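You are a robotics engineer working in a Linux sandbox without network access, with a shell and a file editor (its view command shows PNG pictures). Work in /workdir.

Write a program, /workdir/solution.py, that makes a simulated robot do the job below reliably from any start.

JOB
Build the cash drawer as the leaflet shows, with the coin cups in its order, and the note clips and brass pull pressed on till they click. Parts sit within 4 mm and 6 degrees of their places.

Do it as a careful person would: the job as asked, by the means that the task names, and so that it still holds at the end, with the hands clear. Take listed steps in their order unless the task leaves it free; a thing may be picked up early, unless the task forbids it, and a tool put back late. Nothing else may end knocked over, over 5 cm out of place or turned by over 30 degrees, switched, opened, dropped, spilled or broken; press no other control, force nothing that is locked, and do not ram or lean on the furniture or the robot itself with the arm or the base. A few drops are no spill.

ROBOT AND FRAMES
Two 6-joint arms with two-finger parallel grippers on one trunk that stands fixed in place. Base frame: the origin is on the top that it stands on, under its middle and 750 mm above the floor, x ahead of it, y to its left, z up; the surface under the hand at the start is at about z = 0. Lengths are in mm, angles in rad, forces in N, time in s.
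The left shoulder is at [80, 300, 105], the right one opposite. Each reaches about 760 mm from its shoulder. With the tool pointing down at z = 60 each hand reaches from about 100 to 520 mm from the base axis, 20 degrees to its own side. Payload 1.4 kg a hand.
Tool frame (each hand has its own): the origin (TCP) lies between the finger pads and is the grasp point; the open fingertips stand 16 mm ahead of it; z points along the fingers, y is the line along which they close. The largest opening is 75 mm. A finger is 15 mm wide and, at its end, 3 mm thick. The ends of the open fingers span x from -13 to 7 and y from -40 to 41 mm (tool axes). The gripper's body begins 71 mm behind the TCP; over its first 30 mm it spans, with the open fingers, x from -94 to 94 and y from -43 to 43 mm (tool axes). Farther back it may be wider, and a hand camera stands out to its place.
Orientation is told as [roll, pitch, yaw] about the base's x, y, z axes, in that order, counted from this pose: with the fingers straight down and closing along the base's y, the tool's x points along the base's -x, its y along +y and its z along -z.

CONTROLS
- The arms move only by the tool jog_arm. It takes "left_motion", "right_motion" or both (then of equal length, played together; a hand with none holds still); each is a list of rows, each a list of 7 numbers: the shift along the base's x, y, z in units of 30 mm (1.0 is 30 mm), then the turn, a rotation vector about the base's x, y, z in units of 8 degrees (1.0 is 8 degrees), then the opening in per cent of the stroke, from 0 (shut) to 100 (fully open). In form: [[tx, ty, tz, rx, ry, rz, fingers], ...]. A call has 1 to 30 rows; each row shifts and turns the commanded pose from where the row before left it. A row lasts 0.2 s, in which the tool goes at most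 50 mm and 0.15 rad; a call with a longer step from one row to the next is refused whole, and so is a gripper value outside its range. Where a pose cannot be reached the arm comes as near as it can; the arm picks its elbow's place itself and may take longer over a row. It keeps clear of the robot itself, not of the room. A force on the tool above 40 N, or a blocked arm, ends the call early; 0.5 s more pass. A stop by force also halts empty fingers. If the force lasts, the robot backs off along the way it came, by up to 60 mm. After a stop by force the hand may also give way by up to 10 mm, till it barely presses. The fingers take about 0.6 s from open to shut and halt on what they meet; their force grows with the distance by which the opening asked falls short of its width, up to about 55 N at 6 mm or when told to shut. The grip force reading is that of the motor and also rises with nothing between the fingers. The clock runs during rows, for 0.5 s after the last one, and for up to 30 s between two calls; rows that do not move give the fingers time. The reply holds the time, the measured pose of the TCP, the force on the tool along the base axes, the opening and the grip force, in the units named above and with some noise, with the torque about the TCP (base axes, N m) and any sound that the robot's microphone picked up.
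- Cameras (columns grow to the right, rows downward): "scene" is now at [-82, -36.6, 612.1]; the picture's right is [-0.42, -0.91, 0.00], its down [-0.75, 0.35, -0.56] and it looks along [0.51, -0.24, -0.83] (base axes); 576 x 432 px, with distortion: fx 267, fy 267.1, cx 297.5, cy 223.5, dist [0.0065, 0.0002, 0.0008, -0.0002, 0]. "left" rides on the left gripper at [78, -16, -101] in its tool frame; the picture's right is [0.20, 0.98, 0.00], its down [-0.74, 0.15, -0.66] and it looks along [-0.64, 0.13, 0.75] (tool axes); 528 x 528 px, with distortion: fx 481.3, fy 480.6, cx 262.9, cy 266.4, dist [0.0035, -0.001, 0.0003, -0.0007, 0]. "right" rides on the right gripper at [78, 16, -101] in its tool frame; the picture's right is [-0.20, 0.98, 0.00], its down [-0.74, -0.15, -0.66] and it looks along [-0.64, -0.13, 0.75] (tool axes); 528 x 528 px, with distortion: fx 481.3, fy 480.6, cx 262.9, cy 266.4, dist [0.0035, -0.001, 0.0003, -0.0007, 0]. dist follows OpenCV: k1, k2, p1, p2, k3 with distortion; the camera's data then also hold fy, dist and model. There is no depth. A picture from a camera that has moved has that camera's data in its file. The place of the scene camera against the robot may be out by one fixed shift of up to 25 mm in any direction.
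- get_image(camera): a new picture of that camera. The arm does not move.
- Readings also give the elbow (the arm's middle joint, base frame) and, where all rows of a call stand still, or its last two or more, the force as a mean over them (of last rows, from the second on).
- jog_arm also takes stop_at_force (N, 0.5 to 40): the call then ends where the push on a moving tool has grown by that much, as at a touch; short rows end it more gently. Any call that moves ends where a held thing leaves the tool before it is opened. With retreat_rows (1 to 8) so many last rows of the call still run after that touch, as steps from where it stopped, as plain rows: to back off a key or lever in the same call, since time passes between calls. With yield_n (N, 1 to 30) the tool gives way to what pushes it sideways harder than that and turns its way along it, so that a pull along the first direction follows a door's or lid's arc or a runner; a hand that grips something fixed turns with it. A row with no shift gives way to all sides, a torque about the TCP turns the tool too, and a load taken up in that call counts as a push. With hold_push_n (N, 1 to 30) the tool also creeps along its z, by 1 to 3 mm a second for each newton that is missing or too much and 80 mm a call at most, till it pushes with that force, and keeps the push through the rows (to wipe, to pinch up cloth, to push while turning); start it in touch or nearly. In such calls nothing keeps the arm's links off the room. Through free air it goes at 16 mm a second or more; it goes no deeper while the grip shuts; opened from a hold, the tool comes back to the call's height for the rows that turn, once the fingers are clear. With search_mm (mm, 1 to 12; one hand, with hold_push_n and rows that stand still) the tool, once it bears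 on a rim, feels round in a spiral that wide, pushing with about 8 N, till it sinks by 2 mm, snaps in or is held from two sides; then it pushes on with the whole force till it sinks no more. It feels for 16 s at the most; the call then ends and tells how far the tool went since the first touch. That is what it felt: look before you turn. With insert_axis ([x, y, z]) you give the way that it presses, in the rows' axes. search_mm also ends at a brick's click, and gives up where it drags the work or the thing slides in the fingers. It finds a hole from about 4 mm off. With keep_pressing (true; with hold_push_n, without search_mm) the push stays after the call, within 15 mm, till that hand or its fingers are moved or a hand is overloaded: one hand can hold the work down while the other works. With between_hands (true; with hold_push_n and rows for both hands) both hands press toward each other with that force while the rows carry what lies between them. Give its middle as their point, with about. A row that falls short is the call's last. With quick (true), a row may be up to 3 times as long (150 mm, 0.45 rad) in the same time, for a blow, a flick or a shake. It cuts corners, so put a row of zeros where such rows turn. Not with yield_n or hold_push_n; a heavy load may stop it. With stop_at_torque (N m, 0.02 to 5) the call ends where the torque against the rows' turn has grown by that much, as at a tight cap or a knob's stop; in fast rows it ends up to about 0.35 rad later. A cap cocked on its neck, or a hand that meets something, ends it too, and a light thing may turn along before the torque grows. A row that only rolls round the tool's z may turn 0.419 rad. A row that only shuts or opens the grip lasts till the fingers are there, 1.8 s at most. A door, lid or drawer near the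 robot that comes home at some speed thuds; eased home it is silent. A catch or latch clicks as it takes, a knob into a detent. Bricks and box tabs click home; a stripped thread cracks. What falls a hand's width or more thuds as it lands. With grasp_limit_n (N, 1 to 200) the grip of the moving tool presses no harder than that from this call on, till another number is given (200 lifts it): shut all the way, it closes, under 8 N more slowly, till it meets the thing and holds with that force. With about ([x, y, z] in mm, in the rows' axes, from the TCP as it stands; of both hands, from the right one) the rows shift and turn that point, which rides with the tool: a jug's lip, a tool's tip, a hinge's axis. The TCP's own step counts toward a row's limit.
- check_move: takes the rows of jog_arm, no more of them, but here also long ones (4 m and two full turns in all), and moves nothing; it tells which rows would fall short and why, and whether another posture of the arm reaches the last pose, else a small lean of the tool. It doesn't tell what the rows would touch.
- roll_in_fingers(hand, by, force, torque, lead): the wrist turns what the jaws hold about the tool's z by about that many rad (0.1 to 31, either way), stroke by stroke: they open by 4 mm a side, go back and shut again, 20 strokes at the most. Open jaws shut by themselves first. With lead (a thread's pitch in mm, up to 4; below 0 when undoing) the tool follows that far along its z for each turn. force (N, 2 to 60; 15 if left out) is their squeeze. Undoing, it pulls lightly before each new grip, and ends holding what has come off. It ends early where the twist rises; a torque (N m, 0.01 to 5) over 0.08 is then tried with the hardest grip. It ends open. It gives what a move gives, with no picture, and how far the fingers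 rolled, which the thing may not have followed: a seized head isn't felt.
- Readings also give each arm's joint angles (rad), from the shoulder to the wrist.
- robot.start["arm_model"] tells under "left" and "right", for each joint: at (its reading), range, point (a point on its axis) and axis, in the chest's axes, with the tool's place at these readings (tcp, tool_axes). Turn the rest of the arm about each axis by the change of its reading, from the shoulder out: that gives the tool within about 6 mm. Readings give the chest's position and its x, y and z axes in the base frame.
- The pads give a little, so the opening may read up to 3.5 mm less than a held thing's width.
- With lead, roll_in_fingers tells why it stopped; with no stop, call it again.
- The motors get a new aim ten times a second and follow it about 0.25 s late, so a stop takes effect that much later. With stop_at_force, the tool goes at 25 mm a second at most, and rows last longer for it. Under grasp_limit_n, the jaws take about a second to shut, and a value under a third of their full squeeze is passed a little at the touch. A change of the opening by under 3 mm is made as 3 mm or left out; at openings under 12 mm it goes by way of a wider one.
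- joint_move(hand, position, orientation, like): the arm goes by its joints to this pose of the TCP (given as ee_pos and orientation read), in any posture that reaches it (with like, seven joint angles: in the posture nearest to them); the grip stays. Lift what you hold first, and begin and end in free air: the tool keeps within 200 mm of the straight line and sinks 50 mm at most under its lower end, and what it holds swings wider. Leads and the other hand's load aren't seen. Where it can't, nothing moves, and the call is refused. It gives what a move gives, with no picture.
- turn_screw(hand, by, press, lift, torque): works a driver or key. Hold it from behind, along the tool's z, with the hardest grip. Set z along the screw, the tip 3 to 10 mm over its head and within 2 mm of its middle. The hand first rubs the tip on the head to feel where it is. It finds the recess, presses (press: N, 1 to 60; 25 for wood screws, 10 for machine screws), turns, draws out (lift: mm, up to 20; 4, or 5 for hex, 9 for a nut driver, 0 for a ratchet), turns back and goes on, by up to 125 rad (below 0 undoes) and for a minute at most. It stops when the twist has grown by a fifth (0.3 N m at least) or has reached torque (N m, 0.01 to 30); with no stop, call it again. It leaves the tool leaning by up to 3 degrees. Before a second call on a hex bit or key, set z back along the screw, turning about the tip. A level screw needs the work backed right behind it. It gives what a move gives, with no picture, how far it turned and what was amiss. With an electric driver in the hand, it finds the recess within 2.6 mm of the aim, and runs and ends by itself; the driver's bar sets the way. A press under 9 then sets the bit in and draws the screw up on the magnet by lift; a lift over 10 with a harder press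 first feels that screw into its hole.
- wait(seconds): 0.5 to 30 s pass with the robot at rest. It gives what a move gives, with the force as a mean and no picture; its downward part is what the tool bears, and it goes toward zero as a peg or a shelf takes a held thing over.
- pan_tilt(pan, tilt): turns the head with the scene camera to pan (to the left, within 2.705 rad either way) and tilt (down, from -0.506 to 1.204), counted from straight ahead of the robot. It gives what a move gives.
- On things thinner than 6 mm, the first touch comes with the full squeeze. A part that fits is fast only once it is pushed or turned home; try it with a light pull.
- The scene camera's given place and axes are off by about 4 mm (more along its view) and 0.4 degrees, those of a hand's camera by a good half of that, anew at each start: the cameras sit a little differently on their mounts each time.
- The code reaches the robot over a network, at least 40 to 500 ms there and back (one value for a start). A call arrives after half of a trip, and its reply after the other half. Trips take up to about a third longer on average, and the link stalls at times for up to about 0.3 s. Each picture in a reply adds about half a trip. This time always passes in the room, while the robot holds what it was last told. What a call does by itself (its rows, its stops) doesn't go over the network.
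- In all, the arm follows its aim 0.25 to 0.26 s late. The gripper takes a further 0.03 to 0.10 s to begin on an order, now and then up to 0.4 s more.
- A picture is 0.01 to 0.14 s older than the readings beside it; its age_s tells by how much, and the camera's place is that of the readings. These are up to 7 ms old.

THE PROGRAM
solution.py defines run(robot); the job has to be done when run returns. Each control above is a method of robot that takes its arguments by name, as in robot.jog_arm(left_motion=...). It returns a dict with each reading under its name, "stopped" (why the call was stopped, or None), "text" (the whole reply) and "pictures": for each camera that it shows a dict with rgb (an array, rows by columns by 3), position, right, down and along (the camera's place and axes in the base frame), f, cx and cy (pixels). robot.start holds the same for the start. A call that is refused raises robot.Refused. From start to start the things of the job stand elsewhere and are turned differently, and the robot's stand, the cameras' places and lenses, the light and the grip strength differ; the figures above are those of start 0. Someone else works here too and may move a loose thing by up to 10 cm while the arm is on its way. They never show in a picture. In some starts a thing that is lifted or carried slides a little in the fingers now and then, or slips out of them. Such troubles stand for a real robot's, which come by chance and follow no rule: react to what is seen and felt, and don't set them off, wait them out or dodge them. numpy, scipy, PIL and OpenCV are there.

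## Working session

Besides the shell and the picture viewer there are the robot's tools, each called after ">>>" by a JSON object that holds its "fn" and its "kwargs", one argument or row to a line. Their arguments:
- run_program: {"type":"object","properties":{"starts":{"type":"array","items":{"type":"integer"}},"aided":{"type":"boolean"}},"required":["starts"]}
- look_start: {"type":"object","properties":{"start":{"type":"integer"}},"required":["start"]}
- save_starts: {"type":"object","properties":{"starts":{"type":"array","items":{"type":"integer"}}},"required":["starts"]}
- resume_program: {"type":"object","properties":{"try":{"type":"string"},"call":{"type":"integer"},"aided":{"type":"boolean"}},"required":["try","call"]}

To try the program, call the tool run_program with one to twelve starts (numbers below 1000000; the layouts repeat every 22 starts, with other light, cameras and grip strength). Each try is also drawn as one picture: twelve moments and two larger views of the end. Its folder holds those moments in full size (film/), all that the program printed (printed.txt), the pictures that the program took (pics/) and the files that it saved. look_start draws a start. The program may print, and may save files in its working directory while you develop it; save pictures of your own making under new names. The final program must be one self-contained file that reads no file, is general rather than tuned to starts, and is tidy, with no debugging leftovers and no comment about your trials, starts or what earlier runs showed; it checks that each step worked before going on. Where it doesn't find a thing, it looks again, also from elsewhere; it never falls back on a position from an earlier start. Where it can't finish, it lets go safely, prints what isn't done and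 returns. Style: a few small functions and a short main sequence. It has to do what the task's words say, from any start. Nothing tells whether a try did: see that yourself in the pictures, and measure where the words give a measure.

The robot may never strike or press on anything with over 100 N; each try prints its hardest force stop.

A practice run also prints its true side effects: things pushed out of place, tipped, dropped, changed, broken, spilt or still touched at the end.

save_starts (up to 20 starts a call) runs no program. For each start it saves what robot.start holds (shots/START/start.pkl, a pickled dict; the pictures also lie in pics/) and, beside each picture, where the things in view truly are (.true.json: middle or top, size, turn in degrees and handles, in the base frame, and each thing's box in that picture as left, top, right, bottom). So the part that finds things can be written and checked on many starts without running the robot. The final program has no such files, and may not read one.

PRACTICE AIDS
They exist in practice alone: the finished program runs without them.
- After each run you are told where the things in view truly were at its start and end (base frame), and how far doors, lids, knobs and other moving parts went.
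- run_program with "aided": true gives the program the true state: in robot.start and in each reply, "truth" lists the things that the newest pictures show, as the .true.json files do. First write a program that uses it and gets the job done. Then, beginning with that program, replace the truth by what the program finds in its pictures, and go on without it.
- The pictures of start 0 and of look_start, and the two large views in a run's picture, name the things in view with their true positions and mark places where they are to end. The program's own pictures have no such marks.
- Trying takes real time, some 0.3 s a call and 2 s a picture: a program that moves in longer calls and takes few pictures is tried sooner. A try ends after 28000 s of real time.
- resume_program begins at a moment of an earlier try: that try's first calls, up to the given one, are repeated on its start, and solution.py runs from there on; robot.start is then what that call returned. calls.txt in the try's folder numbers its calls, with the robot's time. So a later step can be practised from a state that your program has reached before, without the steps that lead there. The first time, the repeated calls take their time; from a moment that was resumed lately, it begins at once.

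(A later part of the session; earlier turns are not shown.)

```bash
cd /workdir; cat src/c_arm.py src/d_vision.py
```

```text
# ---------------------------------------------------------------- the filter

class Filter:
    """Kalman filter over small corrections to all poses and calibrations."""

    SIZE = 192

    def __init__(self):
        self.x, self.cov, self.used = np.zeros(self.SIZE), np.zeros((self.SIZE, self.SIZE)), 0

    def add(self, sigma):
        slots = slice(self.used, self.used + len(sigma))
        self.used = slots.stop
        self.reset(slots, np.diag(np.square(sigma)))
        return slots

    def reset(self, slots, cov):
        self.x[slots] = self.cov[slots] = self.cov[:, slots] = 0
        self.cov[slots, slots] = cov

    def observe(self, slope, error, sigma):
        """Takes in that a quantity, which depends on the state by `slope`, is `error` more than was thought."""
        link = self.cov @ slope
        gain = link / (slope @ link + sigma ** 2)
        self.x, self.cov = self.x + gain * error, self.cov - np.outer(gain, link)

    def fade(self, slots, keep, sigma):
        """Lets a passing error forget its past."""
        self.x[slots] *= keep
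        self.cov[slots] *= keep
        self.cov[:, slots] *= keep
        self.cov[slots, slots] += np.eye(slots.stop - slots.start) * sigma ** 2 * (1 - keep ** 2)


def spread(sigma, about=np.eye(4)):
    """Covariance of a pose from doubts (mm, degrees) along the axes of a frame that rides on it."""
    A = adjoint(about) * np.r_[sigma[:3], np.radians(sigma[3:])]
    return A @ A.T


class Node:
    """An estimated pose, in the world or on a parent."""

    def __init__(self, kalman):
        self.kalman, self.slots = kalman, kalman.add(np.zeros(6))
        self.base, self.parent = np.eye(4), None

    def put(self, local, cov, parent=None):
        self.base, self.parent = local, parent
        self.kalman.reset(self.slots, cov)
        return self

    def doubt(self, cov):
        self.kalman.cov[self.slots, self.slots] += cov

    @property
    def local(self):
        return self.base @ from_twist(self.kalman.x[self.slots])

    @property
    def pose(self):
        return self.parent.pose @ self.local if self.parent else self.local

    def jacobian(self):
        J = adjoint(inv(self.local)) @ self.parent.jacobian() if self.parent else np.zeros((6, Filter.SIZE))
        J[:, self.slots] += np.eye(6)
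        return J


# ---------------------------------------------------------------- the arms

JOINTS = [0, 1, 3, 4, 5, 6]
STIFFNESS = np.array([80, 80, 80, 10, 10, 10]) * 1000.0
PLAY = 0.0025
ORIGIN = SimpleNamespace(pose=np.eye(4))


def picture_pose(picture):
    u, _, v = np.linalg.svd(np.array([picture[key] for key in ('right', 'down', 'along')], float).T)
    T = pose(*picture['position'])
    T[:3, :3] = u @ v
    return T


class Arm:
    """Kinematics, calibration and motion of one arm. `q` is read, `command` is what was asked."""

    def __init__(self, robot, side, kalman):
        self.robot, self.side, self.kalman = robot, side, kalman
        model, chest = robot.start['arm_model'][side], np.array(robot.start['chest position'])
        self.home, self.limits, axes, points = (np.array(model[key])[JOINTS] for key in ('at', 'range', 'axis', 'point'))
        self.limits[2, 0] = 0.45  # a straighter elbow loses control of the reach
        self.axes, self.points = axes / norm(axes)[:, None], points + chest
        self.screws = np.zeros((6, 4, 4))
        for screw, axis, point in zip(self.screws, self.axes, self.points):
            screw[:3] = np.c_[skew(axis), np.cross(point, axis)]
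        self.tool = pose(*(model['tcp'] + chest))
        self.tool[:3, :3] = Rotation.from_matrix(np.transpose(model['tool_axes'])).as_matrix()
        self.usual = np.array([0, 0.3, 1.5, 1.25, 1.57, 0])
        self.shift, self.offset, self.scale, self.play = (kalman.add(np.zeros(n)) for n in (3, 6, 6, 6))
        self.forget()
        self.lags, self.sense = np.array([[0] * 6, [4, 14, 11, 11, 11, 10], [-5, -20, -16, -11, -11, -11]]) / 1000, np.zeros(6, int)
        self.q, self.load, self.grasp, self.other, self.clicked = self.home, None, None, None, False
        self.read(robot.start)
        self.command, self.grip = self.q, min(100, self.width / 0.75)
        self.mount = inv(self.forward(self.q, raw=True)) @ picture_pose(robot.start['pictures'][side])
        self.camera = Node(kalman).put(self.mount, spread([1.5, 1.5, 2, 0.25, 0.25, 0.25]), self)

    def forget(self):
        """Starts the calibration afresh: the joints may be out by degrees, yet the tool by millimetres only."""
        link = np.eye(21)
        link[:3, 3:9] = -self.rates(self.usual, raw=True)[1][:3]
        link *= [7, 7, 6, 0.02, 0.02, 0.03, 0.06, 0.05, 0.05, 0.004, 0.012, 0.008, 0.008, 0.004, 0.004] + [PLAY] * 6
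        self.kalman.reset(slice(self.shift.start, self.play.stop), link @ link.T)

    def chain(self, q, raw=False):
        """Tool poses, joint axes and points on them; with the calibration unless raw."""
        x = self.kalman.x * (not raw)
        turn = q + x[self.offset] + x[self.play] + x[self.scale] * (q - self.usual) - self.home
        T, axes, points = pose(*x[self.shift]), [], []
        for j, screw in enumerate(self.screws):
            angle = turn[..., j, None, None]
            T = T @ (np.eye(4) + np.sin(angle) * screw + (1 - np.cos(angle)) * (screw @ screw))
            axes.append(T[..., :3, :3] @ self.axes[j])
            points.append(T[..., :3, :3] @ self.points[j] + T[..., :3, 3])
        return T @ self.tool, np.stack(axes, -2), np.stack(points, -2)

    def forward(self, q, raw=False):
        return self.chain(q, raw)[0]

    def rates(self, q, raw=False):
        """Tool poses, and the tool's speed and spin for each joint."""
        T, axes, points = self.chain(q, raw)
        return T, np.concatenate([np.cross(axes, T[..., None, :3, 3] - points), axes], -1).swapaxes(-1, -2)

    @property
    def pose(self):
        return self.forward(self.q)

    def jacobian(self):
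        T, rates = self.rates(self.q)
        J = np.zeros((6, Filter.SIZE))
        J[:3, self.shift] = np.eye(3)
        J[:, self.offset] = J[:, self.play] = rates
        J[:, self.scale] = rates * (self.q - self.usual)
        return np.kron(np.eye(2), T[:3, :3].T) @ J

    def first_guess(self, T):
        q = np.broadcast_to(self.usual, T.shape[:-2] + (6,)).copy()
        wrist = T[..., :3, 3] - 165 * T[..., :3, 2] - self.points[0]
        q[..., 0] = np.arctan2(wrist[..., 1], wrist[..., 0]) * self.axes[0, 2]
        R = inv(self.forward(q)) @ T
        twist = np.arctan2(R[..., 1, 0] - R[..., 0, 1], R[..., 0, 0] + R[..., 1, 1])
        q[..., 5] = twist * (self.axes[5] @ self.tool[:3, 2])
        return q

    def solve(self, T, q=None, margin=0.025, lever=200, raw=False):
        """Joint angles nearest to tool poses, and the miss in mm; a radian counts as `lever` mm."""
        q = self.first_guess(T) if q is None else np.broadcast_to(q, T.shape[:-2] + (6,))
        low, high = self.limits[:, 0] + margin, self.limits[:, 1] - margin
        for _ in range(16):
            now, J = self.rates(q, raw)
            turn = np.cross(now[..., :3, :3], T[..., :3, :3], axis=-2).sum(-1) / 2
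            error = np.concatenate([T[..., :3, 3] - now[..., :3, 3], turn * lever], -1)[..., None]
            J[..., 3:, :] *= lever
            free = np.ones(q.shape, bool)
            for _ in range(2):
                A = (J * free[..., None, :]).swapaxes(-1, -2)
                step = np.linalg.solve(A @ A.swapaxes(-1, -2) + np.eye(6) * lever ** 2 / 400, A @ error)[..., 0]
                free &= ~((q >= high) & (step > 0) | (q <= low) & (step < 0))
            q = np.clip(q + step / np.maximum(1, np.abs(step).max(-1, keepdims=True) / 0.45), low, high)
            if np.abs(step).max() < 1e-4:
                break
        miss = self.forward(q, raw) - T
        return q, np.sqrt((miss[..., :3, 3] ** 2).sum(-1) + (miss[..., :3, :3] ** 2).sum((-1, -2)) * lever ** 2 / 2)

    def read(self, reply):
        told = pose(*reply[self.side + '_ee_pos'], *np.degrees(reply[self.side + '_orientation'])) @ TOOL_DOWN
        q = self.solve(told, np.array(reply[self.side + '_joint angles'])[JOINTS], margin=-0.2, raw=True)[0]
        self.kalman.fade(self.play, np.exp(-np.abs(q - self.q).sum() / 1.2), PLAY)
        self.q, self.width = q, reply[self.side + '_grip_width']
        self.force = np.array(reply[self.side + '_wrist_force'])

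    def send(self, commands):
        """Plays joint commands as rows, and listens for what clicks home or pops out."""
        for first in range(0, len(commands), 30):
            batch = np.clip(commands[first:first + 30], *self.limits.T)
            T = self.forward(np.vstack([self.command, batch]), raw=True)
            turns = Rotation.from_matrix(T[1:, :3, :3] @ T[:-1, :3, :3].swapaxes(1, 2)).as_rotvec(degrees=True)
            rows = np.c_[np.diff(T[:, :3, 3], axis=0) / 30, turns / 8, np.full(len(batch), self.grip)]
            try:
                reply = self.robot.jog_arm(**{self.side + '_motion': rows.tolist()})
            except self.robot.Refused as refusal:
                raise Trouble(f'a move was refused: {refusal}') from refusal
            self.read(reply)
            self.other.read(reply)
            self.command = batch[-1]
            for sound in re.findall('click|snap|pop', reply['text']):
                self.clicked = sound != 'pop'
            if reply['stopped']:
                self.command = self.q
                raise Stopped(f'the {self.side} arm was stopped: {reply["stopped"]}')
            if self.load and not self.grips():
                raise Trouble('it slipped out of the fingers')

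    def grips(self):
        """Whether the opening is that of the last grasp."""
        return max(1, self.grasp.width - 4) < self.width < self.grasp.width + 2

    def follow(self, way, speed=40, force=np.zeros(3), still=1, free=False):
        """Moves through joint angles, at most `speed` mm a row, leading each joint by its lag.

        A move that is `free` of all touch has to arrive, and teaches the lags.
        """
        way = np.vstack([self.q, way])
        way = way[np.r_[True, norm(np.diff(way, axis=0))[:-1] > 0.002, True]]
        way = np.delete(way, -2, 0) if len(way) > 2 and norm(way[-1] - way[-2]) < 0.002 else way
        T = self.forward(way)
        steps = np.diff(way, axis=0)
        rows = np.maximum(norm(np.diff(T[:, :3, 3], axis=0)) / speed, norm(steps) / min(0.1, speed / 300))
        clock = np.r_[0, np.cumsum(rows + 1e-9)]
        count = int(clock[-1]) + 2
        share = np.arange(1, count + 1) / count
        ease = min(1.0, 2.5 / count) / (2 * np.pi)
        times = (share - ease * np.sin(2 * np.pi * share)) * clock[-1]
        path = np.array([np.interp(times, clock, angles) for angles in way.T]).T
        commands, force = [], force + [0, 0, self.load.kind.weight if self.load else 0]
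        for q, step in zip(path, steps[np.clip(np.searchsorted(clock, times) - 1, 0, len(steps) - 1)]):
            self.sense = np.sign(step).astype(int) * (np.ptp(way, axis=0) > 0.002)
            commands.append(q + self.lag(self.sense) + self.rates(q)[1][:3].T @ force / STIFFNESS)
        self.send(self.evened(commands + commands[-1:] * still))
        if free:
            miss = way[-1] - self.q
            if np.abs(miss).max() > 0.08:
                raise Trouble(f'the {self.side} arm was held back')
            self.lags[self.sense, range(6)] += 0.2 * np.clip(miss, -0.012, 0.012) * (steps[-3:].sum(0) * self.sense > 0.005)

    def push(self, force=0):
        """Bears down with a force from where the tool is; with none, it eases off."""
        self.follow([self.q], force=np.array([0, 0, -force]), still=2)

    def lag(self, sense):
        """How far each joint trails its command when it turns this way."""
        return self.lags[sense, range(6)]

    def evened(self, commands):
        """Splits steps that are too long for a row."""
        out = [self.command]
        for q in commands:
            shift = norm(np.diff(self.forward(np.array([out[-1], q]), raw=True)[:, :3, 3], axis=0))[0]
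            turn = norm(self.rates(q, raw=True)[1][3:] @ (q - out[-1]))
            out += list(np.linspace(out[-1], q, int(max(shift / 45, turn / 0.135)) + 2)[1:])
        return np.array(out[1:])

    def line(self, T, speed=20, **options):
        """Moves the tool straight to a pose, or as near as the joints allow."""
        start = self.pose
        shift, turn = T[:3, 3] - start[:3, 3], to_twist(inv(start) @ T)[3:]
        share = np.linspace(0, 1, int(max(norm(shift) / 12, norm(turn) / 0.1)) + 2)[1:, None]
        poses = start @ from_twist(share * np.r_[0, 0, 0, turn])
        poses[:, :3, 3] += share * shift
        self.follow(self.solve(poses, self.q, margin=0.012, lever=100)[0], speed, **options)

    def settle(self, T, within=1.5, tries=3):
        """Nudges the joints till the tool reads as at the pose."""
        goal = self.solve(T, self.q, margin=0.012, lever=100)[0]
        for _ in range(tries):
            error = np.clip(goal - self.q, -0.04, 0.04)
            if norm(self.rates(self.q)[1] @ error * [1, 1, 0.6, 100, 100, 100]) < within:
                return
            sense = np.sign(error).astype(int) * (np.abs(error) > 0.002)
            lead = np.where(sense == self.sense, np.clip(self.command - self.q, -0.04, 0.04), self.lag(sense))
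            command = np.where(sense, self.q + 0.8 * error + lead, self.command)
            self.sense = np.where(sense, sense, self.sense)
            self.send(self.evened([(self.command + command) / 2, command]))

    def open(self, width):
        """Sets the opening in mm and waits for the fingers."""
        self.grip = float(np.clip(width / 0.75, 0, 100))
        self.send([self.command] * 3)

    def links(self, q):
        """Shoulder, elbow, the forearm's end and the wrist."""
        return self.chain(q)[2][..., 1:5, :]

    def solids(self):
        """The arm as it stands, as (node, shape) pairs."""
        joints = self.links(self.q)
        rods = [rod(a - (b - a) * 30 / norm(b - a), b + (b - a) * 30 / norm(b - a), 45) for a, b in zip(joints, joints[1:])]
        foot = rod(self.points[0] * [1, 1, 0], self.points[0] + [0, 0, 80], 55)
        return [(ORIGIN, Shape(rods + [foot])), (self, HAND), (self, finger_shape(round(self.width), 1.5))]


# ---------------------------------------------------------------- pictures

DIRECTIONS = 12
LOG_COLOUR = np.array([[0.33, 0.33, 0.33], [1, 0, -1], [0.7, -1.4, 0.7]], np.float32)


class Outline(SimpleNamespace):
    """Pieces of visible edges: points and runs in the camera's frame, pixels, normals, weights."""


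class View:
    """An undistorted picture. `scene` lists what is in it, as (node, shape) pairs."""

    def __init__(self, picture, camera, scene):
        self.camera, self.scene, self.maps = camera, scene, {}
        self.focal = np.array([picture['f'], picture.get('fy', picture['f'])])
        self.centre = np.array([picture['cx'], picture['cy']])
        self.size = np.array(picture['rgb'].shape[1::-1])
        K = np.c_[np.r_[np.diag(self.focal), [[0, 0]]], np.r_[self.centre, 1]]
        grid = cv2.initUndistortRectifyMap(K, np.array(picture.get('dist', np.zeros(5))), None, K, self.size, cv2.CV_32FC1)
        self.rgb = cv2.remap(picture['rgb'], *grid, cv2.INTER_CUBIC, borderMode=cv2.BORDER_REPLICATE)
        self.colour = np.log(self.rgb.astype(np.float32) + 20) @ LOG_COLOUR.T
        self.open = np.ones(self.size[::-1], np.uint8)

    def pixels(self, points):
        return points[..., :2] / np.maximum(points[..., 2:], 5) * self.focal + self.centre

    def project(self, points):
        return self.pixels(apply(inv(self.camera.pose), points))

    def rays(self, pixels):
        return np.c_[(pixels - self.centre) / self.focal, np.ones(len(pixels))]

    def on_level(self, pixels, z):
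        """Where the rays of pixels meet a height."""
        T = self.camera.pose
        rays = self.rays(pixels) @ T[:3, :3].T
        return T[:3, 3] + rays * (z - T[2, 3]) / np.minimum(rays[:, 2:], -1e-3)

    def lookup(self, image, pixels):
        """Values of an image at pixels, zero outside it."""
        u, v = np.moveaxis(np.rint(pixels).astype(int), -1, 0)
        inside = (u >= 0) & (v >= 0) & (u < self.size[0]) & (v < self.size[1])
        return image[v * inside, u * inside] * inside

    def paint(self, image, shape, T, value):
        for corners in shape.solids:
            points = apply(inv(self.camera.pose) @ T, corners)
            ahead, behind = points[points[:, 2] > 20][:, None], points[points[:, 2] <= 20]
            cuts = ahead + (behind - ahead) * (ahead[..., 2:] - 20) / (ahead[..., 2:] - behind[:, 2:])
            if len(ahead):
                pixels = self.pixels(np.r_[ahead[:, 0], cuts.reshape(-1, 3)])
                cv2.fillConvexPoly(image, cv2.convexHull(np.rint(pixels).astype(np.int32)), value)
        return image

    def cast(self, placed, pixels):
        """Depth, normal and index of the nearest of (shape, pose) pairs under each pixel."""
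        rays = self.rays(pixels)
        depth, normal, index = np.full(len(rays), 1e5), np.zeros((len(rays), 3)), np.full(len(rays), -1)
        for k, (shape, T) in enumerate(placed):
            for corners, planes in zip(shape.solids, shape.planes):
                points = apply(T, corners)
                if points[:, 2].max() < 5:
                    continue
                drawn = self.pixels(points)
                near = np.nonzero(((pixels >= drawn.min(0)) & (pixels <= drawn.max(0))).all(1) | (points[:, 2].min() < 5))[0]
                if not len(near):
                    continue
                normals = planes[:, :3] @ T[:3, :3].T
                slope = rays[near] @ normals.T + 1e-12
                meet = (normals @ T[:3, 3] - planes[:, 3]) / slope
                entries = np.where(slope < 0, meet, -1e9)
                entry = entries.max(1)
                hit = (entry > 0) & (entry < np.where(slope < 0, 1e9, meet).min(1)) & (entry < depth[near])
                depth[near[hit]], normal[near[hit]], index[near[hit]] = entry[hit], normals[entries.argmax(1)[hit]], k
        return depth, normal, index

    def outline(self, bodies, piece=10, beyond=0):
        """The edges of bodies that should show; `beyond` widens the picture and sees through the robot."""
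        to_camera = inv(self.camera.pose)
        scene = [(body, body.shape) for body in bodies]
        scene += [(node, shape) for node, shape in self.scene
                  if node not in bodies and (node.known if isinstance(node, Body) else not beyond)]
        placed = [(shape, to_camera @ node.pose) for node, shape in scene]
        columns = []
        for k, (shape, T) in enumerate(placed[:len(bodies)]):
            points, runs, edge = shape.edge_pieces(piece * np.median(norm(apply(T, shape.corners))) / self.focal[0])
            columns.append((points, apply(T, points), runs @ T[:3, :3].T, edge, np.full(len(edge), k), edge >= shape.solid_edges))
        local, points, runs, edge, body, drawn = (np.concatenate(column) for column in zip(*columns))
        pixels = self.pixels(points)
        along = self.pixels(points + runs) - pixels
        keep = (points[:, 2] > 20) & (norm(along) > 0.8)
        keep &= ((pixels > 2 - beyond) & (pixels < self.size - 3 + beyond)).all(1) if beyond else self.lookup(self.open, pixels) > 0
        keep = np.nonzero(keep)[0]
        across = along[keep, ::-1] * [1, -1] / norm(along[keep])[:, None]
        probes = (pixels[keep] + np.array([0, -0.7, 0.7, -3, 3])[:, None, None] * across).reshape(-1, 2)
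        depth, normal, index = self.cast(placed, probes)
        hits, normal = (self.rays(probes) * depth[:, None]).reshape(5, -1, 3), normal.reshape(5, -1, 3)
        index = index.reshape(5, -1)

        def differ(a, b):
            bent = ((normal[a] * normal[b]).sum(1) < 0.85) | (np.abs(((hits[a] - hits[b]) * normal[a]).sum(1)) > 1.2)
            return (index[a] != index[b]) | (index[a] >= 0) & bent
        shows = (hits[0, :, 2] > points[keep, 2] - 0.5) & (differ(1, 2) | drawn[keep]) & (index[1:3] == body[keep]).any(0)
        shows = np.nonzero(shows)[0]
        shows = shows[np.unique(np.c_[pixels[keep] / 2, np.abs(across[:, 0]) * 3][shows].round(), axis=0, return_index=True)[1]]
        weight = np.minimum(1, norm(along[keep]) * 2 / piece) * np.where(differ(1, 3) | differ(2, 4), 0.3, 1)
        keep = keep[shows]
        return Outline(local=local[keep], points=points[keep], runs=runs[keep], pixels=pixels[keep], along=along[keep],
                       across=across[shows], weight=weight[shows], edge=edge[keep], body=body[keep])

    def edges_near(self, outline, reach):
        """Offsets and strengths of the four clearest picture edges across each piece."""
        steps = np.arange(-reach - 1.5, reach + 1.51, 0.5)
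        grid = (outline.pixels[:, None, None] + steps[:, None, None] * outline.across[:, None, None]
                + np.linspace(-0.8, 0.8, 5)[:, None] * outline.along[:, None, None]).astype(np.float32)
        flat = grid.reshape(len(grid), -1, 2)
        colour = cv2.remap(self.colour, flat, None, cv2.INTER_LINEAR).reshape(*grid.shape[:3], 3).mean(2)
        usable = cv2.remap(self.open, flat, None, cv2.INTER_NEAREST).reshape(grid.shape[:3]).min(2)
        change = norm(colour[:, 4:] - colour[:, :-4]) * usable[:, 2:-2]
        a, b, c = change[:, :-2], change[:, 1:-1], change[:, 2:]
        strength = np.where((b > a) & (b >= c) & (a > 0) & (c > 0), b, 0)
        offset = steps[3:-3] + 0.25 * (a - c) / np.minimum(a - 2 * b + c, -1e-9) * (strength > 0)
        best = np.argsort(-strength, axis=1)[:, :4]
        return np.take_along_axis(offset, best, 1), np.take_along_axis(strength, best, 1)

    def edge_maps(self, blur):
        """Edge strength by direction, spread over `blur` pixels and near zero on average."""
        if None not in self.maps:
            smooth = cv2.GaussianBlur(self.colour, (0, 0), 0.8)
            dx, dy = cv2.Sobel(smooth, -1, 1, 0, ksize=1), cv2.Sobel(smooth, -1, 0, 1, ksize=1)
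            y, x = np.mgrid[-5:6, -5:6]
            maps = []
            for angle in np.arange(DIRECTIONS) * np.pi / DIRECTIONS:
                c, s = float(np.cos(angle)), float(np.sin(angle))
                kernel = np.exp(-((x * c + y * s) / 0.6) ** 2 / 2 - ((y * c - x * s) / 3) ** 2 / 2)
                maps.append(cv2.transform(cv2.filter2D(dx * c + dy * s, -1, kernel / kernel.sum()) ** 2, np.ones((1, 3))))
            maps = np.array(maps)
            self.maps[None] = maps / (maps + 0.005) * (maps / (maps.max(0) + 1e-9)) ** 3 * self.open
        if blur not in self.maps:
            usable, window, maps = self.open.astype(np.float32), (20 + 6 * blur,) * 2, []
            for strength in self.maps[None]:
                strength = cv2.GaussianBlur(cv2.dilate(strength, np.ones((blur // 2 * 2 + 1,) * 2)), (0, 0), blur * 0.6)
                maps.append((strength - 0.7 * cv2.blur(strength * usable, window) / (cv2.blur(usable, window) + 1e-3)) * usable)
            self.maps[blur] = np.pad(maps, ((0, 0), (1, 1), (1, 1)))
        return self.maps[blur]

    def edge_score(self, outline, moves, blur):
        """How well an outline lies on picture edges after each of some moves in the camera's frame."""
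        maps, count, scores = self.edge_maps(blur), len(outline.points), []
        ends = np.r_[outline.points, outline.points + outline.runs]
        ends = np.c_[ends, np.ones(2 * count)].T.astype(np.float32)
        lens = np.c_[np.r_[np.diag(self.focal), [[0, 0]]], np.r_[self.centre, 1], np.zeros(3)]
        for first in range(0, len(moves), 400):
            u, v, depth = ((lens @ moves[first:first + 400]).astype(np.float32) @ ends).swapaxes(0, 1)
            u, v = u / np.maximum(depth, 5), v / np.maximum(depth, 5)
            angle = np.arctan2(u[:, count:] - u[:, :count], v[:, :count] - v[:, count:])
            rows = np.clip(v[:, :count] + 1.5, 0, self.size[1] + 1).astype(int)
            columns = np.clip(u[:, :count] + 1.5, 0, self.size[0] + 1).astype(int)
            scores.append(maps[np.rint(angle * (DIRECTIONS / np.pi)).astype(int) % DIRECTIONS, rows, columns] @ outline.weight)
        return np.concatenate(scores)

    def relative(self, body):
        """A body's pose in the camera's frame, and how its twist there depends on the filter's state."""
        T = inv(self.camera.pose) @ body.pose
        return T, adjoint(T) @ body.jacobian() - self.camera.jacobian()

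    def slopes(self, outline):
        """Pixels across each piece for each part of a twist in the camera's frame."""
        scaled = outline.across * self.focal / outline.points[:, 2:]
        slope = np.c_[scaled, -(scaled * outline.points[:, :2]).sum(1) / outline.points[:, 2]]
        return np.c_[slope, np.cross(outline.points, slope)]


def anneal(score, size, blurs, first=3000, keep=40, children=25):
    """Maximises score(samples of a unit normal, blur), from coarse to fine."""
    random = np.random.default_rng(0)
    samples, step = np.r_[np.zeros((1, size)), random.normal(size=(first, size))], 0.35
    for blur in blurs:
        best = samples[np.argsort(-score(samples, blur))[:keep]]
        jumps = random.normal(size=(keep, children, size)) * random.uniform(0.2, 1.3, (keep, children, 1)) * step
        samples, step = np.r_[best, (best[:, None] + jumps).reshape(-1, size)], step * 0.72
    return samples[score(samples, blurs[-1]).argmax()]


def coarse_state(view, bodies):
    """The filter state that best lays the bodies, taken as one, on the picture's edges."""
    kalman = view.camera.kalman
    outline = view.outline(bodies, piece=14, beyond=40)
    if len(outline.points) < 6:
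        return kalman.x
    T, J = view.relative(bodies[np.bincount(outline.body, outline.weight).argmax()])
    cov, slopes = J @ kalman.cov @ J.T, view.slopes(outline)
    doubt = np.sqrt(np.percentile(((slopes @ cov) * slopes).sum(1), 75))
    if doubt < 2:
        return kalman.x
    pivot = pose(*outline.points.mean(0))
    J = adjoint(inv(pivot)) @ J
    root = np.linalg.cholesky(J @ kalman.cov @ J.T + np.eye(6) * 1e-10)

    def score(samples, blur):
        moves = pivot @ from_twist(samples @ root.T) @ inv(pivot)
        return view.edge_score(outline, moves, blur) - 0.25 * (samples ** 2).sum(1)
    best = anneal(score, 6, [blur for blur in (10, 10, 6, 6, 4, 4, 2, 2, 1, 1) if blur < doubt], int(min(4000, doubt * 200)))
    return kalman.x + kalman.cov @ J.T @ np.linalg.solve(root.T, best)


def fit(view, bodies, least=0.4, roughness=0.2):
    """Corrects the filter by the edges of bodies. Returns each body's share of edges found and edges due.

    The correction is kept only if the share of all is at least `least`.
    """
    kalman = view.camera.kalman
    prior, support = kalman.x, {body: (0, 0) for body in bodies}
    kalman.x = coarse_state(view, bodies)
    for reach, gate in (6, 2.5), (4, 1.4), (3, 0.8):
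        outline = view.outline(bodies)
        if outline.weight.sum() < 3:
            kalman.x = prior
            return support
        offsets, strengths = view.edges_near(outline, reach)
        strengths = strengths ** 2 / (strengths ** 2 + 0.06 ** 2) * np.sqrt(strengths / (strengths.max(1, keepdims=True) + 1e-9))
        shown, member = np.unique(outline.body, return_inverse=True)
        J = np.vstack([view.relative(bodies[k])[1] for k in shown])
        H = (np.eye(len(shown))[member][:, :, None] * view.slopes(outline)[:, None]).reshape(len(member), -1)
        _, edge, count = np.unique(outline.edge * 100 + member, return_inverse=True, return_counts=True)
        variance = gate ** 2 + np.minimum(count[edge], 8) * (roughness * view.focal[0] / outline.points[:, 2]) ** 2
        cov, start, step = J @ kalman.cov @ J.T, J @ (kalman.x - prior), np.zeros(len(J))
        for width in np.linspace(1.5, 1, 6) * gate:
            odds = strengths * np.exp(-0.5 * ((offsets - (H @ step)[:, None]) / width) ** 2)
            found = odds.sum(1) / (odds.sum(1) + 0.15)
            weighted = H.T * found * outline.weight / variance
            gain = np.linalg.inv(np.eye(len(J)) + weighted @ H @ cov)
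            pull = gain @ weighted @ ((odds * offsets).sum(1) / (odds.sum(1) + 1e-9) + H @ start)
            step = cov @ pull - start
        kalman.x = prior + kalman.cov @ J.T @ pull
    for k, body in enumerate(bodies):
        weight = outline.weight * (outline.body == k)
        support[body] = (weight @ found / max(weight.sum(), 1e-9), weight.sum())
    if overall(support)[0] < least:
        kalman.x = prior
    else:
        link = kalman.cov @ J.T
        shrink = link @ gain @ weighted @ H @ link.T
        kalman.cov = kalman.cov - (shrink + shrink.T) / 2
    return support


def overall(support):
    """The share of edges found and the edges due, over all bodies of a fit."""
    shares, weights = np.transpose(list(support.values()))
    return shares @ weights / max(weights.sum(), 1e-9), weights.sum()
```

```bash
cd /workdir; cat src/e_world.py src/f_finding.py
```

```text
# ---------------------------------------------------------------- the workplace

CUP_COLOURS = 'red', 'green', 'blue', 'yellow', 'black', 'white'
CUP_ROW = 113.5, 70.5, 21.5, -21.5, -70.5, -113.5
PARKED = np.array([-1.75, 0.0, 1.55, 1.1, 1.57])


class Body(Node):
    """A thing on the table. `known`: it has a place; `sure`: that place can guide a camera."""

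    def __init__(self, kalman, name, kind, colour, goal):
        super().__init__(kalman)
        self.name, self.kind, self.shape, self.colour, self.goal = name, kind, kind.shape, colour, goal
        self.known = self.sure = self.clicked = self.fitted = False
        self.failed = []

    @property
    def middle(self):
        return apply(self.pose, [self.shape.middle])[0]

    def lay(self, T, sigma, parent=None):
        """Puts the body at a pose in the world, with doubts along the world's axes."""
        upright = inv(T) @ pose(*apply(T, [self.shape.middle])[0])
        self.known, self.sure = True, False
        return self.put(inv(parent.pose) @ T if parent else T, spread(sigma, upright), parent)


class World:
    """The robot, the things and what is known of them."""

    def __init__(self, robot):
        self.robot, self.kalman, self.random = robot, Filter(), np.random.default_rng(0)
        self.arms = left, right = [Arm(robot, side, self.kalman) for side in ('left', 'right')]
        left.other, right.other = right, left
        mast = Node(self.kalman).put(np.eye(4), spread([12, 12, 12, 0, 0, 0]))
        self.head = Node(self.kalman).put(np.eye(4), spread([3, 3, 5, 0.3, 0.3, 0.3]), mast)
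        self.bodies, self.planned, self.overview, self.table_colour = [], [], None, None
        self.jig, self.case, self.leaflet = self.add('jig', JIG), self.add('case', CASE), self.add('leaflet', LEAFLET)
        self.rack, self.holder = self.add('rack', RACK), self.add('clip holder', HOLDER)
        self.boards = [self.add('back board', BACK, goal=pose(93, 0, 34)), self.add('cross rail', RAIL, goal=pose(-42.5, 0, 25)),
                       *(self.add('divider', DIVIDER, goal=pose(-6.5, y, 31)) for y in (46, -46)),
                       self.add('oak front', FRONT, goal=pose(-112.7, 0, 41))]
        self.cups = [self.add(f'{name} cup', CUP, name, pose(-74.5, y, 8)) for name, y in zip(CUP_COLOURS, CUP_ROW)]
        self.clips = [self.add('note clip', CLIP, 'black', pose(93, y, 60)) for y in (0, 92, -92)]
        self.pull = self.add('brass pull', PULL, 'brass', pose(-112.7, 0, 71))
        self.parts = self.boards + self.cups + self.clips + [self.pull]

    def add(self, name, kind, colour='wood', goal=None):
        self.bodies.append(Body(self.kalman, name, kind, colour, goal))
        return self.bodies[-1]

    def things(self, *but):
        """All that stands in the room besides the arms, as (node, shape) pairs."""
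        around = [(self.jig, BENCHES)] * self.jig.known + self.planned
        return [(body, body.shape) for body in self.bodies if body.known and body not in but] + around + [(ORIGIN, STAND)]

    # ---- seeing

    def snap(self, arm=None):
        """A picture from a hand or from the head, with the robot masked out."""
        name = arm.side if arm else 'scene'
        picture = self.robot.get_image(camera=name)['pictures'][name]
        if arm:
            robot = [(arm, finger_shape(round(arm.width), 1.5))] + arm.other.solids()
        else:
            self.head.base = picture_pose(picture)
            robot = self.arms[0].solids() + self.arms[1].solids()
        robot.append((ORIGIN, STAND))
        view = View(picture, arm.camera if arm else self.head, [(body, body.shape) for body in self.bodies] + robot)
        for node, shape in robot:
            view.paint(view.open, shape, node.pose, 0)
        view.open = cv2.erode(view.open, np.ones((7, 7)), borderValue=0)
        for holder in self.arms:
            if holder.load:
                load = view.paint(np.zeros_like(view.open), holder.load.shape, holder.load.pose, 1)
                view.open[4:-4, 4:-4] |= cv2.dilate(load, np.ones((15, 15)))[4:-4, 4:-4]
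        return view

    def orient(self, view, *but):
        """Corrects the camera by the things whose places are sure; true if the picture bore that out."""
        marks = [body for body in self.bodies if body.sure and body not in but and not isinstance(body.parent, Arm)]
        share, weight = overall(fit(view, marks))
        return weight > 20 and share >= 0.4

    # ---- keeping clear

    def room(self, arm, q, opening=None, but=()):
        """The least gap between the room and the arm with its load, for each set of joint angles."""
        groups = [finger_shape(round(min(75, arm.width if opening is None else opening))).skin(7), HAND.skin(16)]
        if arm.load and arm.load not in but:
            groups.append(apply(arm.load.local, arm.load.shape.skin(9)))
        points = apply(arm.forward(q), np.vstack(groups))
        shoulder, elbow, *_ = joints = arm.links(q).swapaxes(0, 1)
        upper = (elbow - shoulder)[:, None]
        along = np.clip(((points - shoulder[:, None]) * upper).sum(-1) / (upper ** 2).sum(-1), -0.4, 1)
        gaps = np.minimum(points[..., 2], norm(points - shoulder[:, None] - along[..., None] * upper) - 52).min(1)
        bones = np.concatenate([np.linspace(a, b, 6, axis=1) for a, b in zip(joints[1:], joints[2:])], axis=1)
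        for node, shape in self.things(arm.load, *but) + ([] if arm.other in but else arm.other.solids()):
            T = inv(node.pose)
            near = norm(points.mean(1) - apply(node.pose, [shape.middle])) < shape.radius + 330
            gaps[near] = np.minimum(gaps[near], shape.gap(apply(T, points[near])).min(1))
            gaps = np.minimum(gaps, shape.gap(apply(T, bones), 75.0).min(1) - 45)
        return gaps

    def is_clear(self, arm, way):
        """Whether a way keeps its distance from everything, as far as its ends allow."""
        counts = np.ceil(norm(np.diff(way, axis=0)) / 0.06).astype(int)
        path = np.vstack([way[:1]] + [np.linspace(a, b, n + 1)[1:] for a, b, n in zip(way, way[1:], counts)])
        gone = np.r_[0, np.cumsum(norm(np.diff(path, axis=0)))]
        ends = self.room(arm, path[[0, -1]])
        due = np.minimum(ends - 2, ends * 0.6 - 1)[:, None] + np.maximum(0, np.array([gone, gone[-1] - gone]) - 0.5) * 25
        due = np.minimum(18, due.min(0))
        return all((self.room(arm, path[k::3]) >= due[k::3]).all() for k in range(min(3, len(path))))

    def ways(self, arm, goal):
        """Ways to joint angles that pass over all loose things, from the straightest to ever wider ones."""
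        ends = np.array([arm.q, goal])
        tools = arm.forward(ends)
        lowest = apply(tools, np.r_[[[0, 0, 16]], apply(arm.load.local, arm.load.shape.corners) if arm.load else np.zeros((0, 3))])
        least = tools[:, 2, 3] + np.maximum(0, 76 - lowest[..., 2].min(1)) * (norm(tools[0, :2, 3] - tools[1, :2, 3]) > 25)
        raised = np.tile(tools, (6, 1, 1, 1))
        raised[..., 2, 3] = np.maximum(least, least.max() + np.array([[-1000], [0], [25], [55], [90], [130]]))
        raised = arm.solve(raised, ends, lever=30)[0]
        for up, over in raised:
            yield np.array([arm.q, up, over, goal])
        for k in range(150):
            up, over = raised[self.random.integers(len(raised))]
            via = (up + over) / 2 + self.random.normal(size=6) * [0.5, 0.7, 0.7, 0.7, 0.3, 0.8] * (0.3 + k / 100)
            yield np.array([arm.q, up, np.clip(via, *(arm.limits + [0.05, -0.05]).T), over, goal])

    def travel(self, arm, goal, alone=True):
        """Moves an arm to joint angles without touching anything, after the other arm has made way."""
        if alone and not arm.other.load:
            self.park(arm.other)
        for way in self.ways(arm, goal):
            if self.is_clear(arm, way):
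                return arm.follow(way[1:], 36 if arm.load else 44, free=True)
        raise Trouble(f'no free way for the {arm.side} arm')

    def is_parked(self, arm):
        return norm(arm.q[:3] - PARKED[:3]) < 0.2

    def park(self, *arms):
        for arm in arms or self.arms:
            if not self.is_parked(arm):
                self.travel(arm, np.r_[PARKED, arm.q[5]], alone=False)

    def look_from_above(self, pan=0.0):
        """Takes the arms out of the way and a picture with the head."""
        self.park()
        self.robot.pan_tilt(pan=pan, tilt=0.95)
        self.overview = self.snap()
        if self.jig.sure:
            self.orient(self.overview)
        return self.overview

    def viewpoints(self, arm, point, distance, but, room):
        """Joint angles from which a hand's camera sees a point, and what it costs to go there."""
        sight = np.array([78 - 0.48 * distance, 0, 0.88 * distance - 101])
        tools = np.array([pose(*point, yaw=yaw) @ pose(roll=roll, pitch=pitch) @ TOOL_DOWN @ pose(*-sight)
                          for yaw in range(0, 360, 20) for pitch in (-30, -15, 0, 15) for roll in (-20, 0, 20)])
        q, miss = arm.solve(tools)
        q, tools = q[miss < 6], tools[miss < 6]
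        if not len(q):
            return q, np.zeros(0)
        lines = np.linspace(apply(tools, [arm.mount[:3, 3]])[:, 0], point, 20, axis=1)[:, :-1]
        seen = np.min([shape.gap(apply(inv(node.pose), lines)).min(1) for node, shape in self.things(*but)], 0)
        good = (self.room(arm, q, 75, but=[arm.other]) > room) & (tools[:, 2, 3] > 92)
        return q[good], (norm((q - arm.q) * [1, 1, 1, 1, 1, 0.5]) + np.maximum(0, 15 - seen) / 6)[good]

    def look(self, arms, point, distance=210, but=(), avoid=(), room=18):
        """Takes a picture of a point with the hand that comes to it best, away from viewpoints to avoid."""
        options = []
        for arm in arms:
            for factor in 1, 1.25, 1.6:
                q, cost = self.viewpoints(arm, point, distance * factor, but, room)
                eyes = apply(arm.forward(q), [arm.mount[:3, 3]])[:, 0]
                cost += sum(np.maximum(0, 6 - norm(eyes - eye) / 25) for eye in avoid) + 4 * (factor - 1)
                options += [(c, arm, angles) for c, angles in zip(cost + self.is_parked(arm), q)]
        if not options:
            raise Trouble('no hand can see the place')
        _, arm, q = min(options, key=lambda option: option[0])
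        self.travel(arm, q)
        if arm.grip < 100:
            arm.open(75)
        return self.snap(arm)


# ---------------------------------------------------------------- finding things

# Brightness, red against blue and purple against green, beside the table's: mean and scatter.
COLOURS = {'table': ([-0.1, 0, 0], [0.3, 0.05, 0.03]), 'wood': ([-0.45, 0.22, -0.02], [0.45, 0.16, 0.06]),
           'white': ([-0.17, -0.2, 0.01], [0.25, 0.06, 0.04]), 'black': ([-1.1, -0.21, 0.04], [0.42, 0.1, 0.04]),
           'red': ([-0.95, 0.65, 0.5], [0.35, 0.2, 0.17]), 'yellow': ([-0.65, 0.88, -0.46], [0.3, 0.2, 0.09]),
           'green': ([-0.9, -0.3, -0.53], [0.35, 0.14, 0.18]), 'blue': ([-0.85, -0.9, 0.07], [0.35, 0.27, 0.07]),
           'brass': ([-0.4, 0.62, -0.27], [0.4, 0.25, 0.07]), 'pale': ([0.15, -0.11, 0], [0.2, 0.04, 0.03])}
ALIKE = {'white': ['black', 'pale'], 'black': ['white'], 'yellow': ['brass'], 'brass': ['yellow', 'red'], 'wood': ['pale']}


def on_table(world, points, margin=0):
    """Whether points are over this job's part of the table."""
    x, y, _ = np.moveaxis(apply(inv(world.jig.pose), points), -1, 0)
    back = np.select([y > 400 - margin, y > 60 - margin, y > margin - 120], [70, 155, 230], 175)
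    return (x > margin - 400) & (x < back - margin) & (np.abs(y) < 560 - margin)


def colour_shares(world, view):
    """For each colour, how likely each pixel is to be of it."""
    if 'shares' not in view.maps:
        bare = view.open.copy()
        for node, shape in world.things():
            view.paint(bare, shape, node.pose, 0)
        pixels = np.argwhere(bare[::4, ::4])[:, ::-1] * 4
        u, v = pixels[on_table(world, view.on_level(pixels, 0), 15)].T
        if len(u) > 600:
            world.table_colour = np.median(view.colour[v, u], 0)
        colour = cv2.GaussianBlur(view.colour, (0, 0), 0.7) - world.table_colour
        odds = np.array([(1 + (((colour - mean) / scatter) ** 2).sum(-1) / 4) ** -4 / np.prod(scatter)
                         for mean, scatter in np.array(list(COLOURS.values()), np.float32)])
        view.maps['shares'] = dict(zip(COLOURS, odds / odds.sum(0)))
    return view.maps['shares']


def likeness(world, view, part):
    """For each pixel, from -1 to 1, how much it looks like the part and not like something known."""
    shares, others = colour_shares(world, view), np.zeros_like(view.open)
    for node, shape in world.things(part):
        if part.colour in ('wood', 'white') or node in world.parts and node.colour != 'wood':
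            view.paint(others, shape, node.pose, 1)
    like = 2 * shares[part.colour] + sum(shares[name] for name in ALIKE.get(part.colour, ())) - 1
    return np.where(cv2.dilate(others, np.ones((5, 5))), like * (like < 0) / 4, like) * view.open


def blobs(world, view, part, point, scatter):
    """The middles of patches of the part's colour and size, on or over the table; the clearest and nearest to a point first."""
    size = np.median(np.ptp(part.kind.lumps[0], axis=0)) * view.focal[0] / norm(point - view.camera.pose[:3, 3])
    like = np.maximum(likeness(world, view, part), 0)
    patch = cv2.GaussianBlur(like, (0, 0), size / 3) - cv2.GaussianBlur(like, (0, 0), size)
    pixels = np.argwhere((patch > 0.04) & (patch == cv2.dilate(patch, np.ones((int(size) + 3,) * 2))))[:, ::-1]
    pixels = pixels[on_table(world, view.on_level(pixels, 10)) | on_table(world, view.on_level(pixels, 60), 15)]
    away = norm(view.on_level(pixels, point[2]) - point)
    return pixels[np.argsort(-patch[pixels[:, 1], pixels[:, 0]] / (1 + (away / scatter) ** 2))]


def overlap(view, like, part, T, reach):
    """The best score of the part's silhouette, in square mm, and the pose that has it, within a reach in mm of a pose."""
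    middle = apply(T, [part.shape.middle])
    scale = view.focal[0] / norm(middle[0] - view.camera.pose[:3, 3])
    inside = view.paint(np.zeros_like(view.open), part.kind.painted, T, 1)
    u, v, width, height = cv2.boundingRect(inside)
    if not width:
        return 0, T
    slide, rim, step = int(reach * scale), int(4 * scale) + 2, 1 + (scale > 1.2)
    inside = np.pad(inside[v:v + height, u:u + width], rim)
    around = cv2.dilate(inside, np.ones((2 * rim + 1,) * 2)) - inside
    window = cv2.getRectSubPix(np.pad(like, 1), np.add(inside.shape[::-1], 2 * slide), (u + width / 2 + 0.5, v + height / 2 + 0.5))
    window, inside, around = (image[::step, ::step].astype(np.float32) for image in (window, inside, around))
    scores = cv2.matchTemplate(window, inside, cv2.TM_CCORR) - cv2.matchTemplate(np.maximum(window, 0), around, cv2.TM_CCORR) / 2
    _, best, _, corner = cv2.minMaxLoc(scores)
    moved = view.on_level(view.project(middle) + np.multiply(corner, step) - slide, middle[0, 2])
    return best * (step / scale) ** 2, pose(*(moved - middle)[0]) @ T


def guesses(view, like, part, rest, pixels):
    """Scores and poses, the best first, in which the part would cover patches of its colour."""
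    found, reach = [], part.shape.radius / 3
    for pixel, yaw, lump in itertools.product(pixels, np.arange(0, 360, max(5, 480 / part.shape.radius)), part.kind.lumps):
        anchor = apply(pose(yaw=yaw) @ rest, [(lump.min(0) + lump.max(0)) / 2])
        T = pose(*(view.on_level(pixel[None], anchor[0, 2]) - anchor)[0], yaw=yaw) @ rest
        score, T = overlap(view, like, part, T, reach)
        found.append(overlap(view, like, part, T, reach) if reach > 25 else (score, T))
    return sorted((guess for guess in found if guess[0] > 40), key=lambda guess: -guess[0])


def apart(part, T, other):
    return norm(apply(T - other, part.shape.corners)).mean()


def distinct(part, poses, least, count):
    """The first few poses that are at least so far apart."""
    kept = []
    for T in poses:
        if len(kept) < count and all(apart(part, T, other) > least for other in kept):
            kept.append(T)
    return kept


def try_pose(view, body, T, doubt, riders=()):
    """What would come of laying a body at a pose and fitting it, with what rides on it, to a picture."""
    kalman = body.kalman
    saved = kalman.x.copy(), kalman.cov.copy(), body.base, body.parent, body.known
    body.lay(T, doubt)
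    share, weight = overall(fit(view, [body, *riders], 0))
    trial = SimpleNamespace(start=T, doubt=doubt, pose=body.pose, share=share, weight=weight, score=(share - 0.35) * weight)
    kalman.x, kalman.cov, body.base, body.parent, body.known = saved
    return trial


def colour_found(world, view, part, T):
    """How likely each pixel is to be of the part's colour, where it should show if it has a pose."""
    inside = view.paint(np.zeros_like(view.open), part.kind.painted, T, 1)
    pixels = np.argwhere((inside * view.open)[::2, ::2])[:, ::-1] * 2
    placed = [(part.kind.painted, T)] + [(shape, node.pose) for node, shape in world.things(part)]
    u, v = pixels[view.cast([(shape, inv(view.camera.pose) @ T) for shape, T in placed], pixels)[2] == 0].T
    return colour_shares(world, view)[part.colour][v, u]


def looks_right(world, view, part, T):
    """Whether the part has its colour where it should show. Wood is too like the table to tell."""
    found = colour_found(world, view, part, T)
    return part.colour == 'wood' or found.sum() > 0.3 * len(found)


def lay_flat(world, part):
    """If the part is all but at rest on the table, takes it to be so."""
    for rest in part.kind.rests:
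        T = part.pose @ inv(rest)
        if abs(T[2, 3]) < 6 and T[2, 2] > 0.996:
            for k, sigma in (2, 0.3), (3, 0.004), (4, 0.004):
                T = part.pose @ inv(rest)
                world.kalman.observe((adjoint(rest) @ part.jacobian())[k], [-T[2, 3], -T[2, 1], T[2, 0]][k - 2], sigma)
            return True
    return False


def weigh_poses(world, view, part, point, earlier):
    """Trials of the ways in which a part might lie near a point, the best first."""
    like, pixels = likeness(world, view, part), blobs(world, view, part, point, 80)[:2]
    found = [guesses(view, like, part, rest, pixels) for rest in part.kind.rests + part.kind.propped]
    least = 0.5 * max([score for options in found for score, _ in options], default=0)
    poses = list(earlier)
    for options in found:
        poses += distinct(part, [T for score, T in options if score > least], 9, 4)
    tilt = min(6, 400 / part.shape.radius)
    trials = [try_pose(view, part, T, [4, 4, 6, tilt, tilt, 6]) for T in poses]
    best = distinct(part, [trial.pose for trial in sorted(trials, key=lambda trial: -trial.score)], 9, 3)
    trials += [try_pose(view, part, T @ turn, [3, 3, 3, tilt, tilt, 3]) for T in best for turn in (pose(), pose(yaw=180))]
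    for trial in trials:
        trial.score += overlap(view, like, part, trial.pose, 0)[0] / 0.9 / part.shape.radius
        trial.score += 6 * (trial.pose[2, 2] > 0.98) - 3 * max(0, -4 - apply(trial.pose, part.shape.corners)[:, 2].min())
    return sorted(trials, key=lambda trial: -trial.score)


def sees(world, view, part):
    """Corrects the camera, then the part's pose; true if the part is where it was thought to be."""
    world.orient(view, part)
    for slack in 1, 2, 0:
        share, weight = fit(view, [part], 0.5)[part]
        if share >= 0.5 and weight > 8:
            return True
        part.doubt(spread(slack * np.array([3, 3, 2, 1, 1, 2]), pose(*part.shape.middle)))
    return False


def look_at(world, part, point, eyes):
    """A picture of the part's surroundings from a new side."""
    view = world.look(world.arms, point, 190 + part.shape.radius * 0.8, [part], eyes)
    eyes.append(view.camera.pose[:3, 3])
    return view


def confirm(world, part):
    """Whether the part still lies where it is thought to, and the same way round."""
    eyes = []
    for _ in range(2):
        before, view = part.middle, look_at(world, part, part.middle, eyes)
        if sees(world, view, part) and looks_right(world, view, part, part.pose) and norm(part.middle - before) < 15:
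            same, turned = (try_pose(view, part, part.pose @ pose(yaw=yaw), [2, 2, 1, 1, 1, 1]) for yaw in (0, 180))
            return turned.score < same.score * 1.1
    return False


def examine(world, part, point, earlier):
    """Looks near a point from several sides, till one way for the part to lie there clearly leads."""
    eyes, votes, misses = [], [], 0
    while len(votes) < 5 and misses < 2:
        view = look_at(world, part, point, eyes)
        world.orient(view, part)
        trials = likely_poses(world, view, part, point, earlier)
        if not trials:
            misses += 1
            continue
        best = trials[0]
        rival = max([trial.score for trial in trials if apart(part, trial.pose, best.pose) > 10], default=0)
        votes.append((best.pose, min(best.score - rival + 3, 25)))
        lead = sum(margin if apart(part, T, best.pose) < 12 else -margin / 2 for T, margin in votes)
        if lead > (20 if part.kind is CUP else 26) - 5 * max(0, len(votes) - 2):
            part.lay(best.start, best.doubt)
            fit(view, [part], 0)
            lay_flat(world, part)
            return True
        point, earlier = apply(best.pose, [part.shape.middle])[0], distinct(part, [trial.pose for trial in trials], 10, 3)
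    return False


def likely_poses(world, view, part, point, earlier=()):
    """As weigh_poses, but nothing unless the best of them is convincing."""
    share, weight = (0.66, 50) if part.colour == 'wood' else (0.52, 12)
    trials = [trial for trial in weigh_poses(world, view, part, point, earlier) if trial.share > share and trial.weight > weight]
    return trials if trials and looks_right(world, view, part, trials[0].pose) else []


def leads(world, part, last):
    """Points at which a part might be: where it was last, what the head sees, then what the hands see all over the table."""
    centre = np.array([220, 0, 15])
    for T in last:
        centre = np.minimum(apply(T, [part.shape.middle])[0], [np.inf, np.inf, 45])
        yield centre
    view = world.look_from_above()
    yield from view.on_level(blobs(world, view, part, centre, 300)[:3], 15)
    grid = np.array([[x, y, 15] for x in (330, 170, 450, 30) for y in range(-640, 561, 160)])
    grid = grid[on_table(world, grid)]
    for point in grid[np.argsort(norm(grid - centre))]:
        try:
            view = world.look(world.arms, point, 300)
        except Trouble:
            continue
        world.orient(view)
        for trial in likely_poses(world, view, part, point)[:1]:
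            yield apply(trial.pose, [part.shape.middle])[0]


def find(world, part):
    """Searches the table for a part."""
    last = [part.pose] * part.known
    part.known = False
    for point in leads(world, part, last):
        with suppress(Trouble):
            if examine(world, part, point, last):
                part.failed *= any(apart(part, T, part.pose) < 10 for T in last)
                return
    raise Trouble('it is nowhere to be seen')


def locate(world, part):
    """Makes sure of a part's place. After a failed grasp it is not enough that it seems to be where it was."""
    part.sure = False
    if not part.known or part.failed or not confirm(world, part):
        find(world, part)
    part.sure = True


def has_moved(world, view, part):
    """Whether the place of a part is in view but lacks its colour."""
    found = colour_found(world, view, part, part.pose)
    return part.colour != 'wood' and len(found) > 12 and found.mean() < 0.15


def spot_fixed(world, body, anchors, doubt, riders=()):
    """Finds a big fixed thing with the head, trying from each of some poses."""
    for pan in 0, -0.45, 0.45:
        view = world.look_from_above(pan)
        best = max((try_pose(view, body, T, doubt, riders) for T in anchors), key=lambda trial: trial.score)
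        if best.share > 0.5 and best.weight > 40:
            body.lay(best.pose, doubt)
            return fit(view, [body, *riders], 0)
    raise Trouble(f'the {body.name} is not to be seen')


def find_station(world):
    """Finds the jig with the case, and beside it the rack, the holder and the leaflet."""
    world.case.put(pose(), spread([0.3, 0.3, 0.01, 0, 0, 0.05]), world.jig)
    world.rack.put(pose(21, -345), spread([3, 3, 0.01, 0, 0, 0.5]), world.jig)
    world.holder.put(pose(127, 315), spread([3, 3, 0.01, 0, 0, 0.5]), world.jig)
    for part, seat in zip(world.boards, (pose(28, 0, 32), pose(-14, 0, 23), *(pose(x, 0, 29, yaw=-90) for x in (-52, -90)), pose(80, 0, 41))):
        part.put(seat, spread([2, 2, 0.3, 1, 1, 0.5]), world.rack)
    for part, seat in zip(world.clips + [world.pull], (pose(0, 0, 50), pose(0, 50, 50), pose(0, -50, 50), pose(-50, -107, 30))):
        part.put(seat, spread([1, 1, 1.5, 1, 1, 2]), world.holder)
    riders = [world.case, world.rack, world.holder, *world.boards]
    support = spot_fixed(world, world.jig, [pose(330, y) for y in range(-320, 161, 60)], [40, 40, 0.01, 0, 0, 3], riders)
    for body in [world.jig, *riders, *world.clips, world.pull]:
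        body.known, body.sure = True, body in (world.jig, *riders[:3]) or support.get(body, [0])[0] > 0.6
    spot_fixed(world, world.leaflet, [world.jig.pose @ pose(185, y) for y in range(-340, -130, 40)], [15, 20, 0.01, 0, 0, 5])


def read_leaflet(world):
    """Puts the cups in the order of the leaflet's view from above, and gives each its place."""
    eyes, colours = [], [cup.colour for cup in world.cups]
    for _ in range(5):
        view = look_at(world, world.leaflet, apply(world.leaflet.pose @ LEAFLET_FACE, [[-20, -99, 45]])[0], eyes)
        world.leaflet.doubt(spread([3, 3, 1, 1, 1, 1]))
        if not sees(world, view, world.leaflet):
            continue
        shares, readings = colour_shares(world, view), []
        for dy, dz in itertools.product(range(-6, 7, 2), repeat=2):
            patches = [box(0, 0, -3, 3, -4, 4) + [0, -99 + 0.288 * y + dy, 27 + dz] for y in CUP_ROW]
            pixels = view.project(apply(world.leaflet.pose @ LEAFLET_FACE, patches))
            match = np.array([view.lookup(shares[colour] * view.open, pixels).mean(1) for colour in colours]).T
            order = linear_sum_assignment(-match)[1]
            readings.append((np.sqrt(match[range(6), order]).mean(), list(order)))
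        clearness, order = max(readings)
        if clearness > 0.7:
            world.cups = [world.cups[k] for k in order]
            for cup, y in zip(world.cups, CUP_ROW):
                cup.goal = pose(-74.5, y, 8)
            return
    raise Trouble('the leaflet cannot be read')
```

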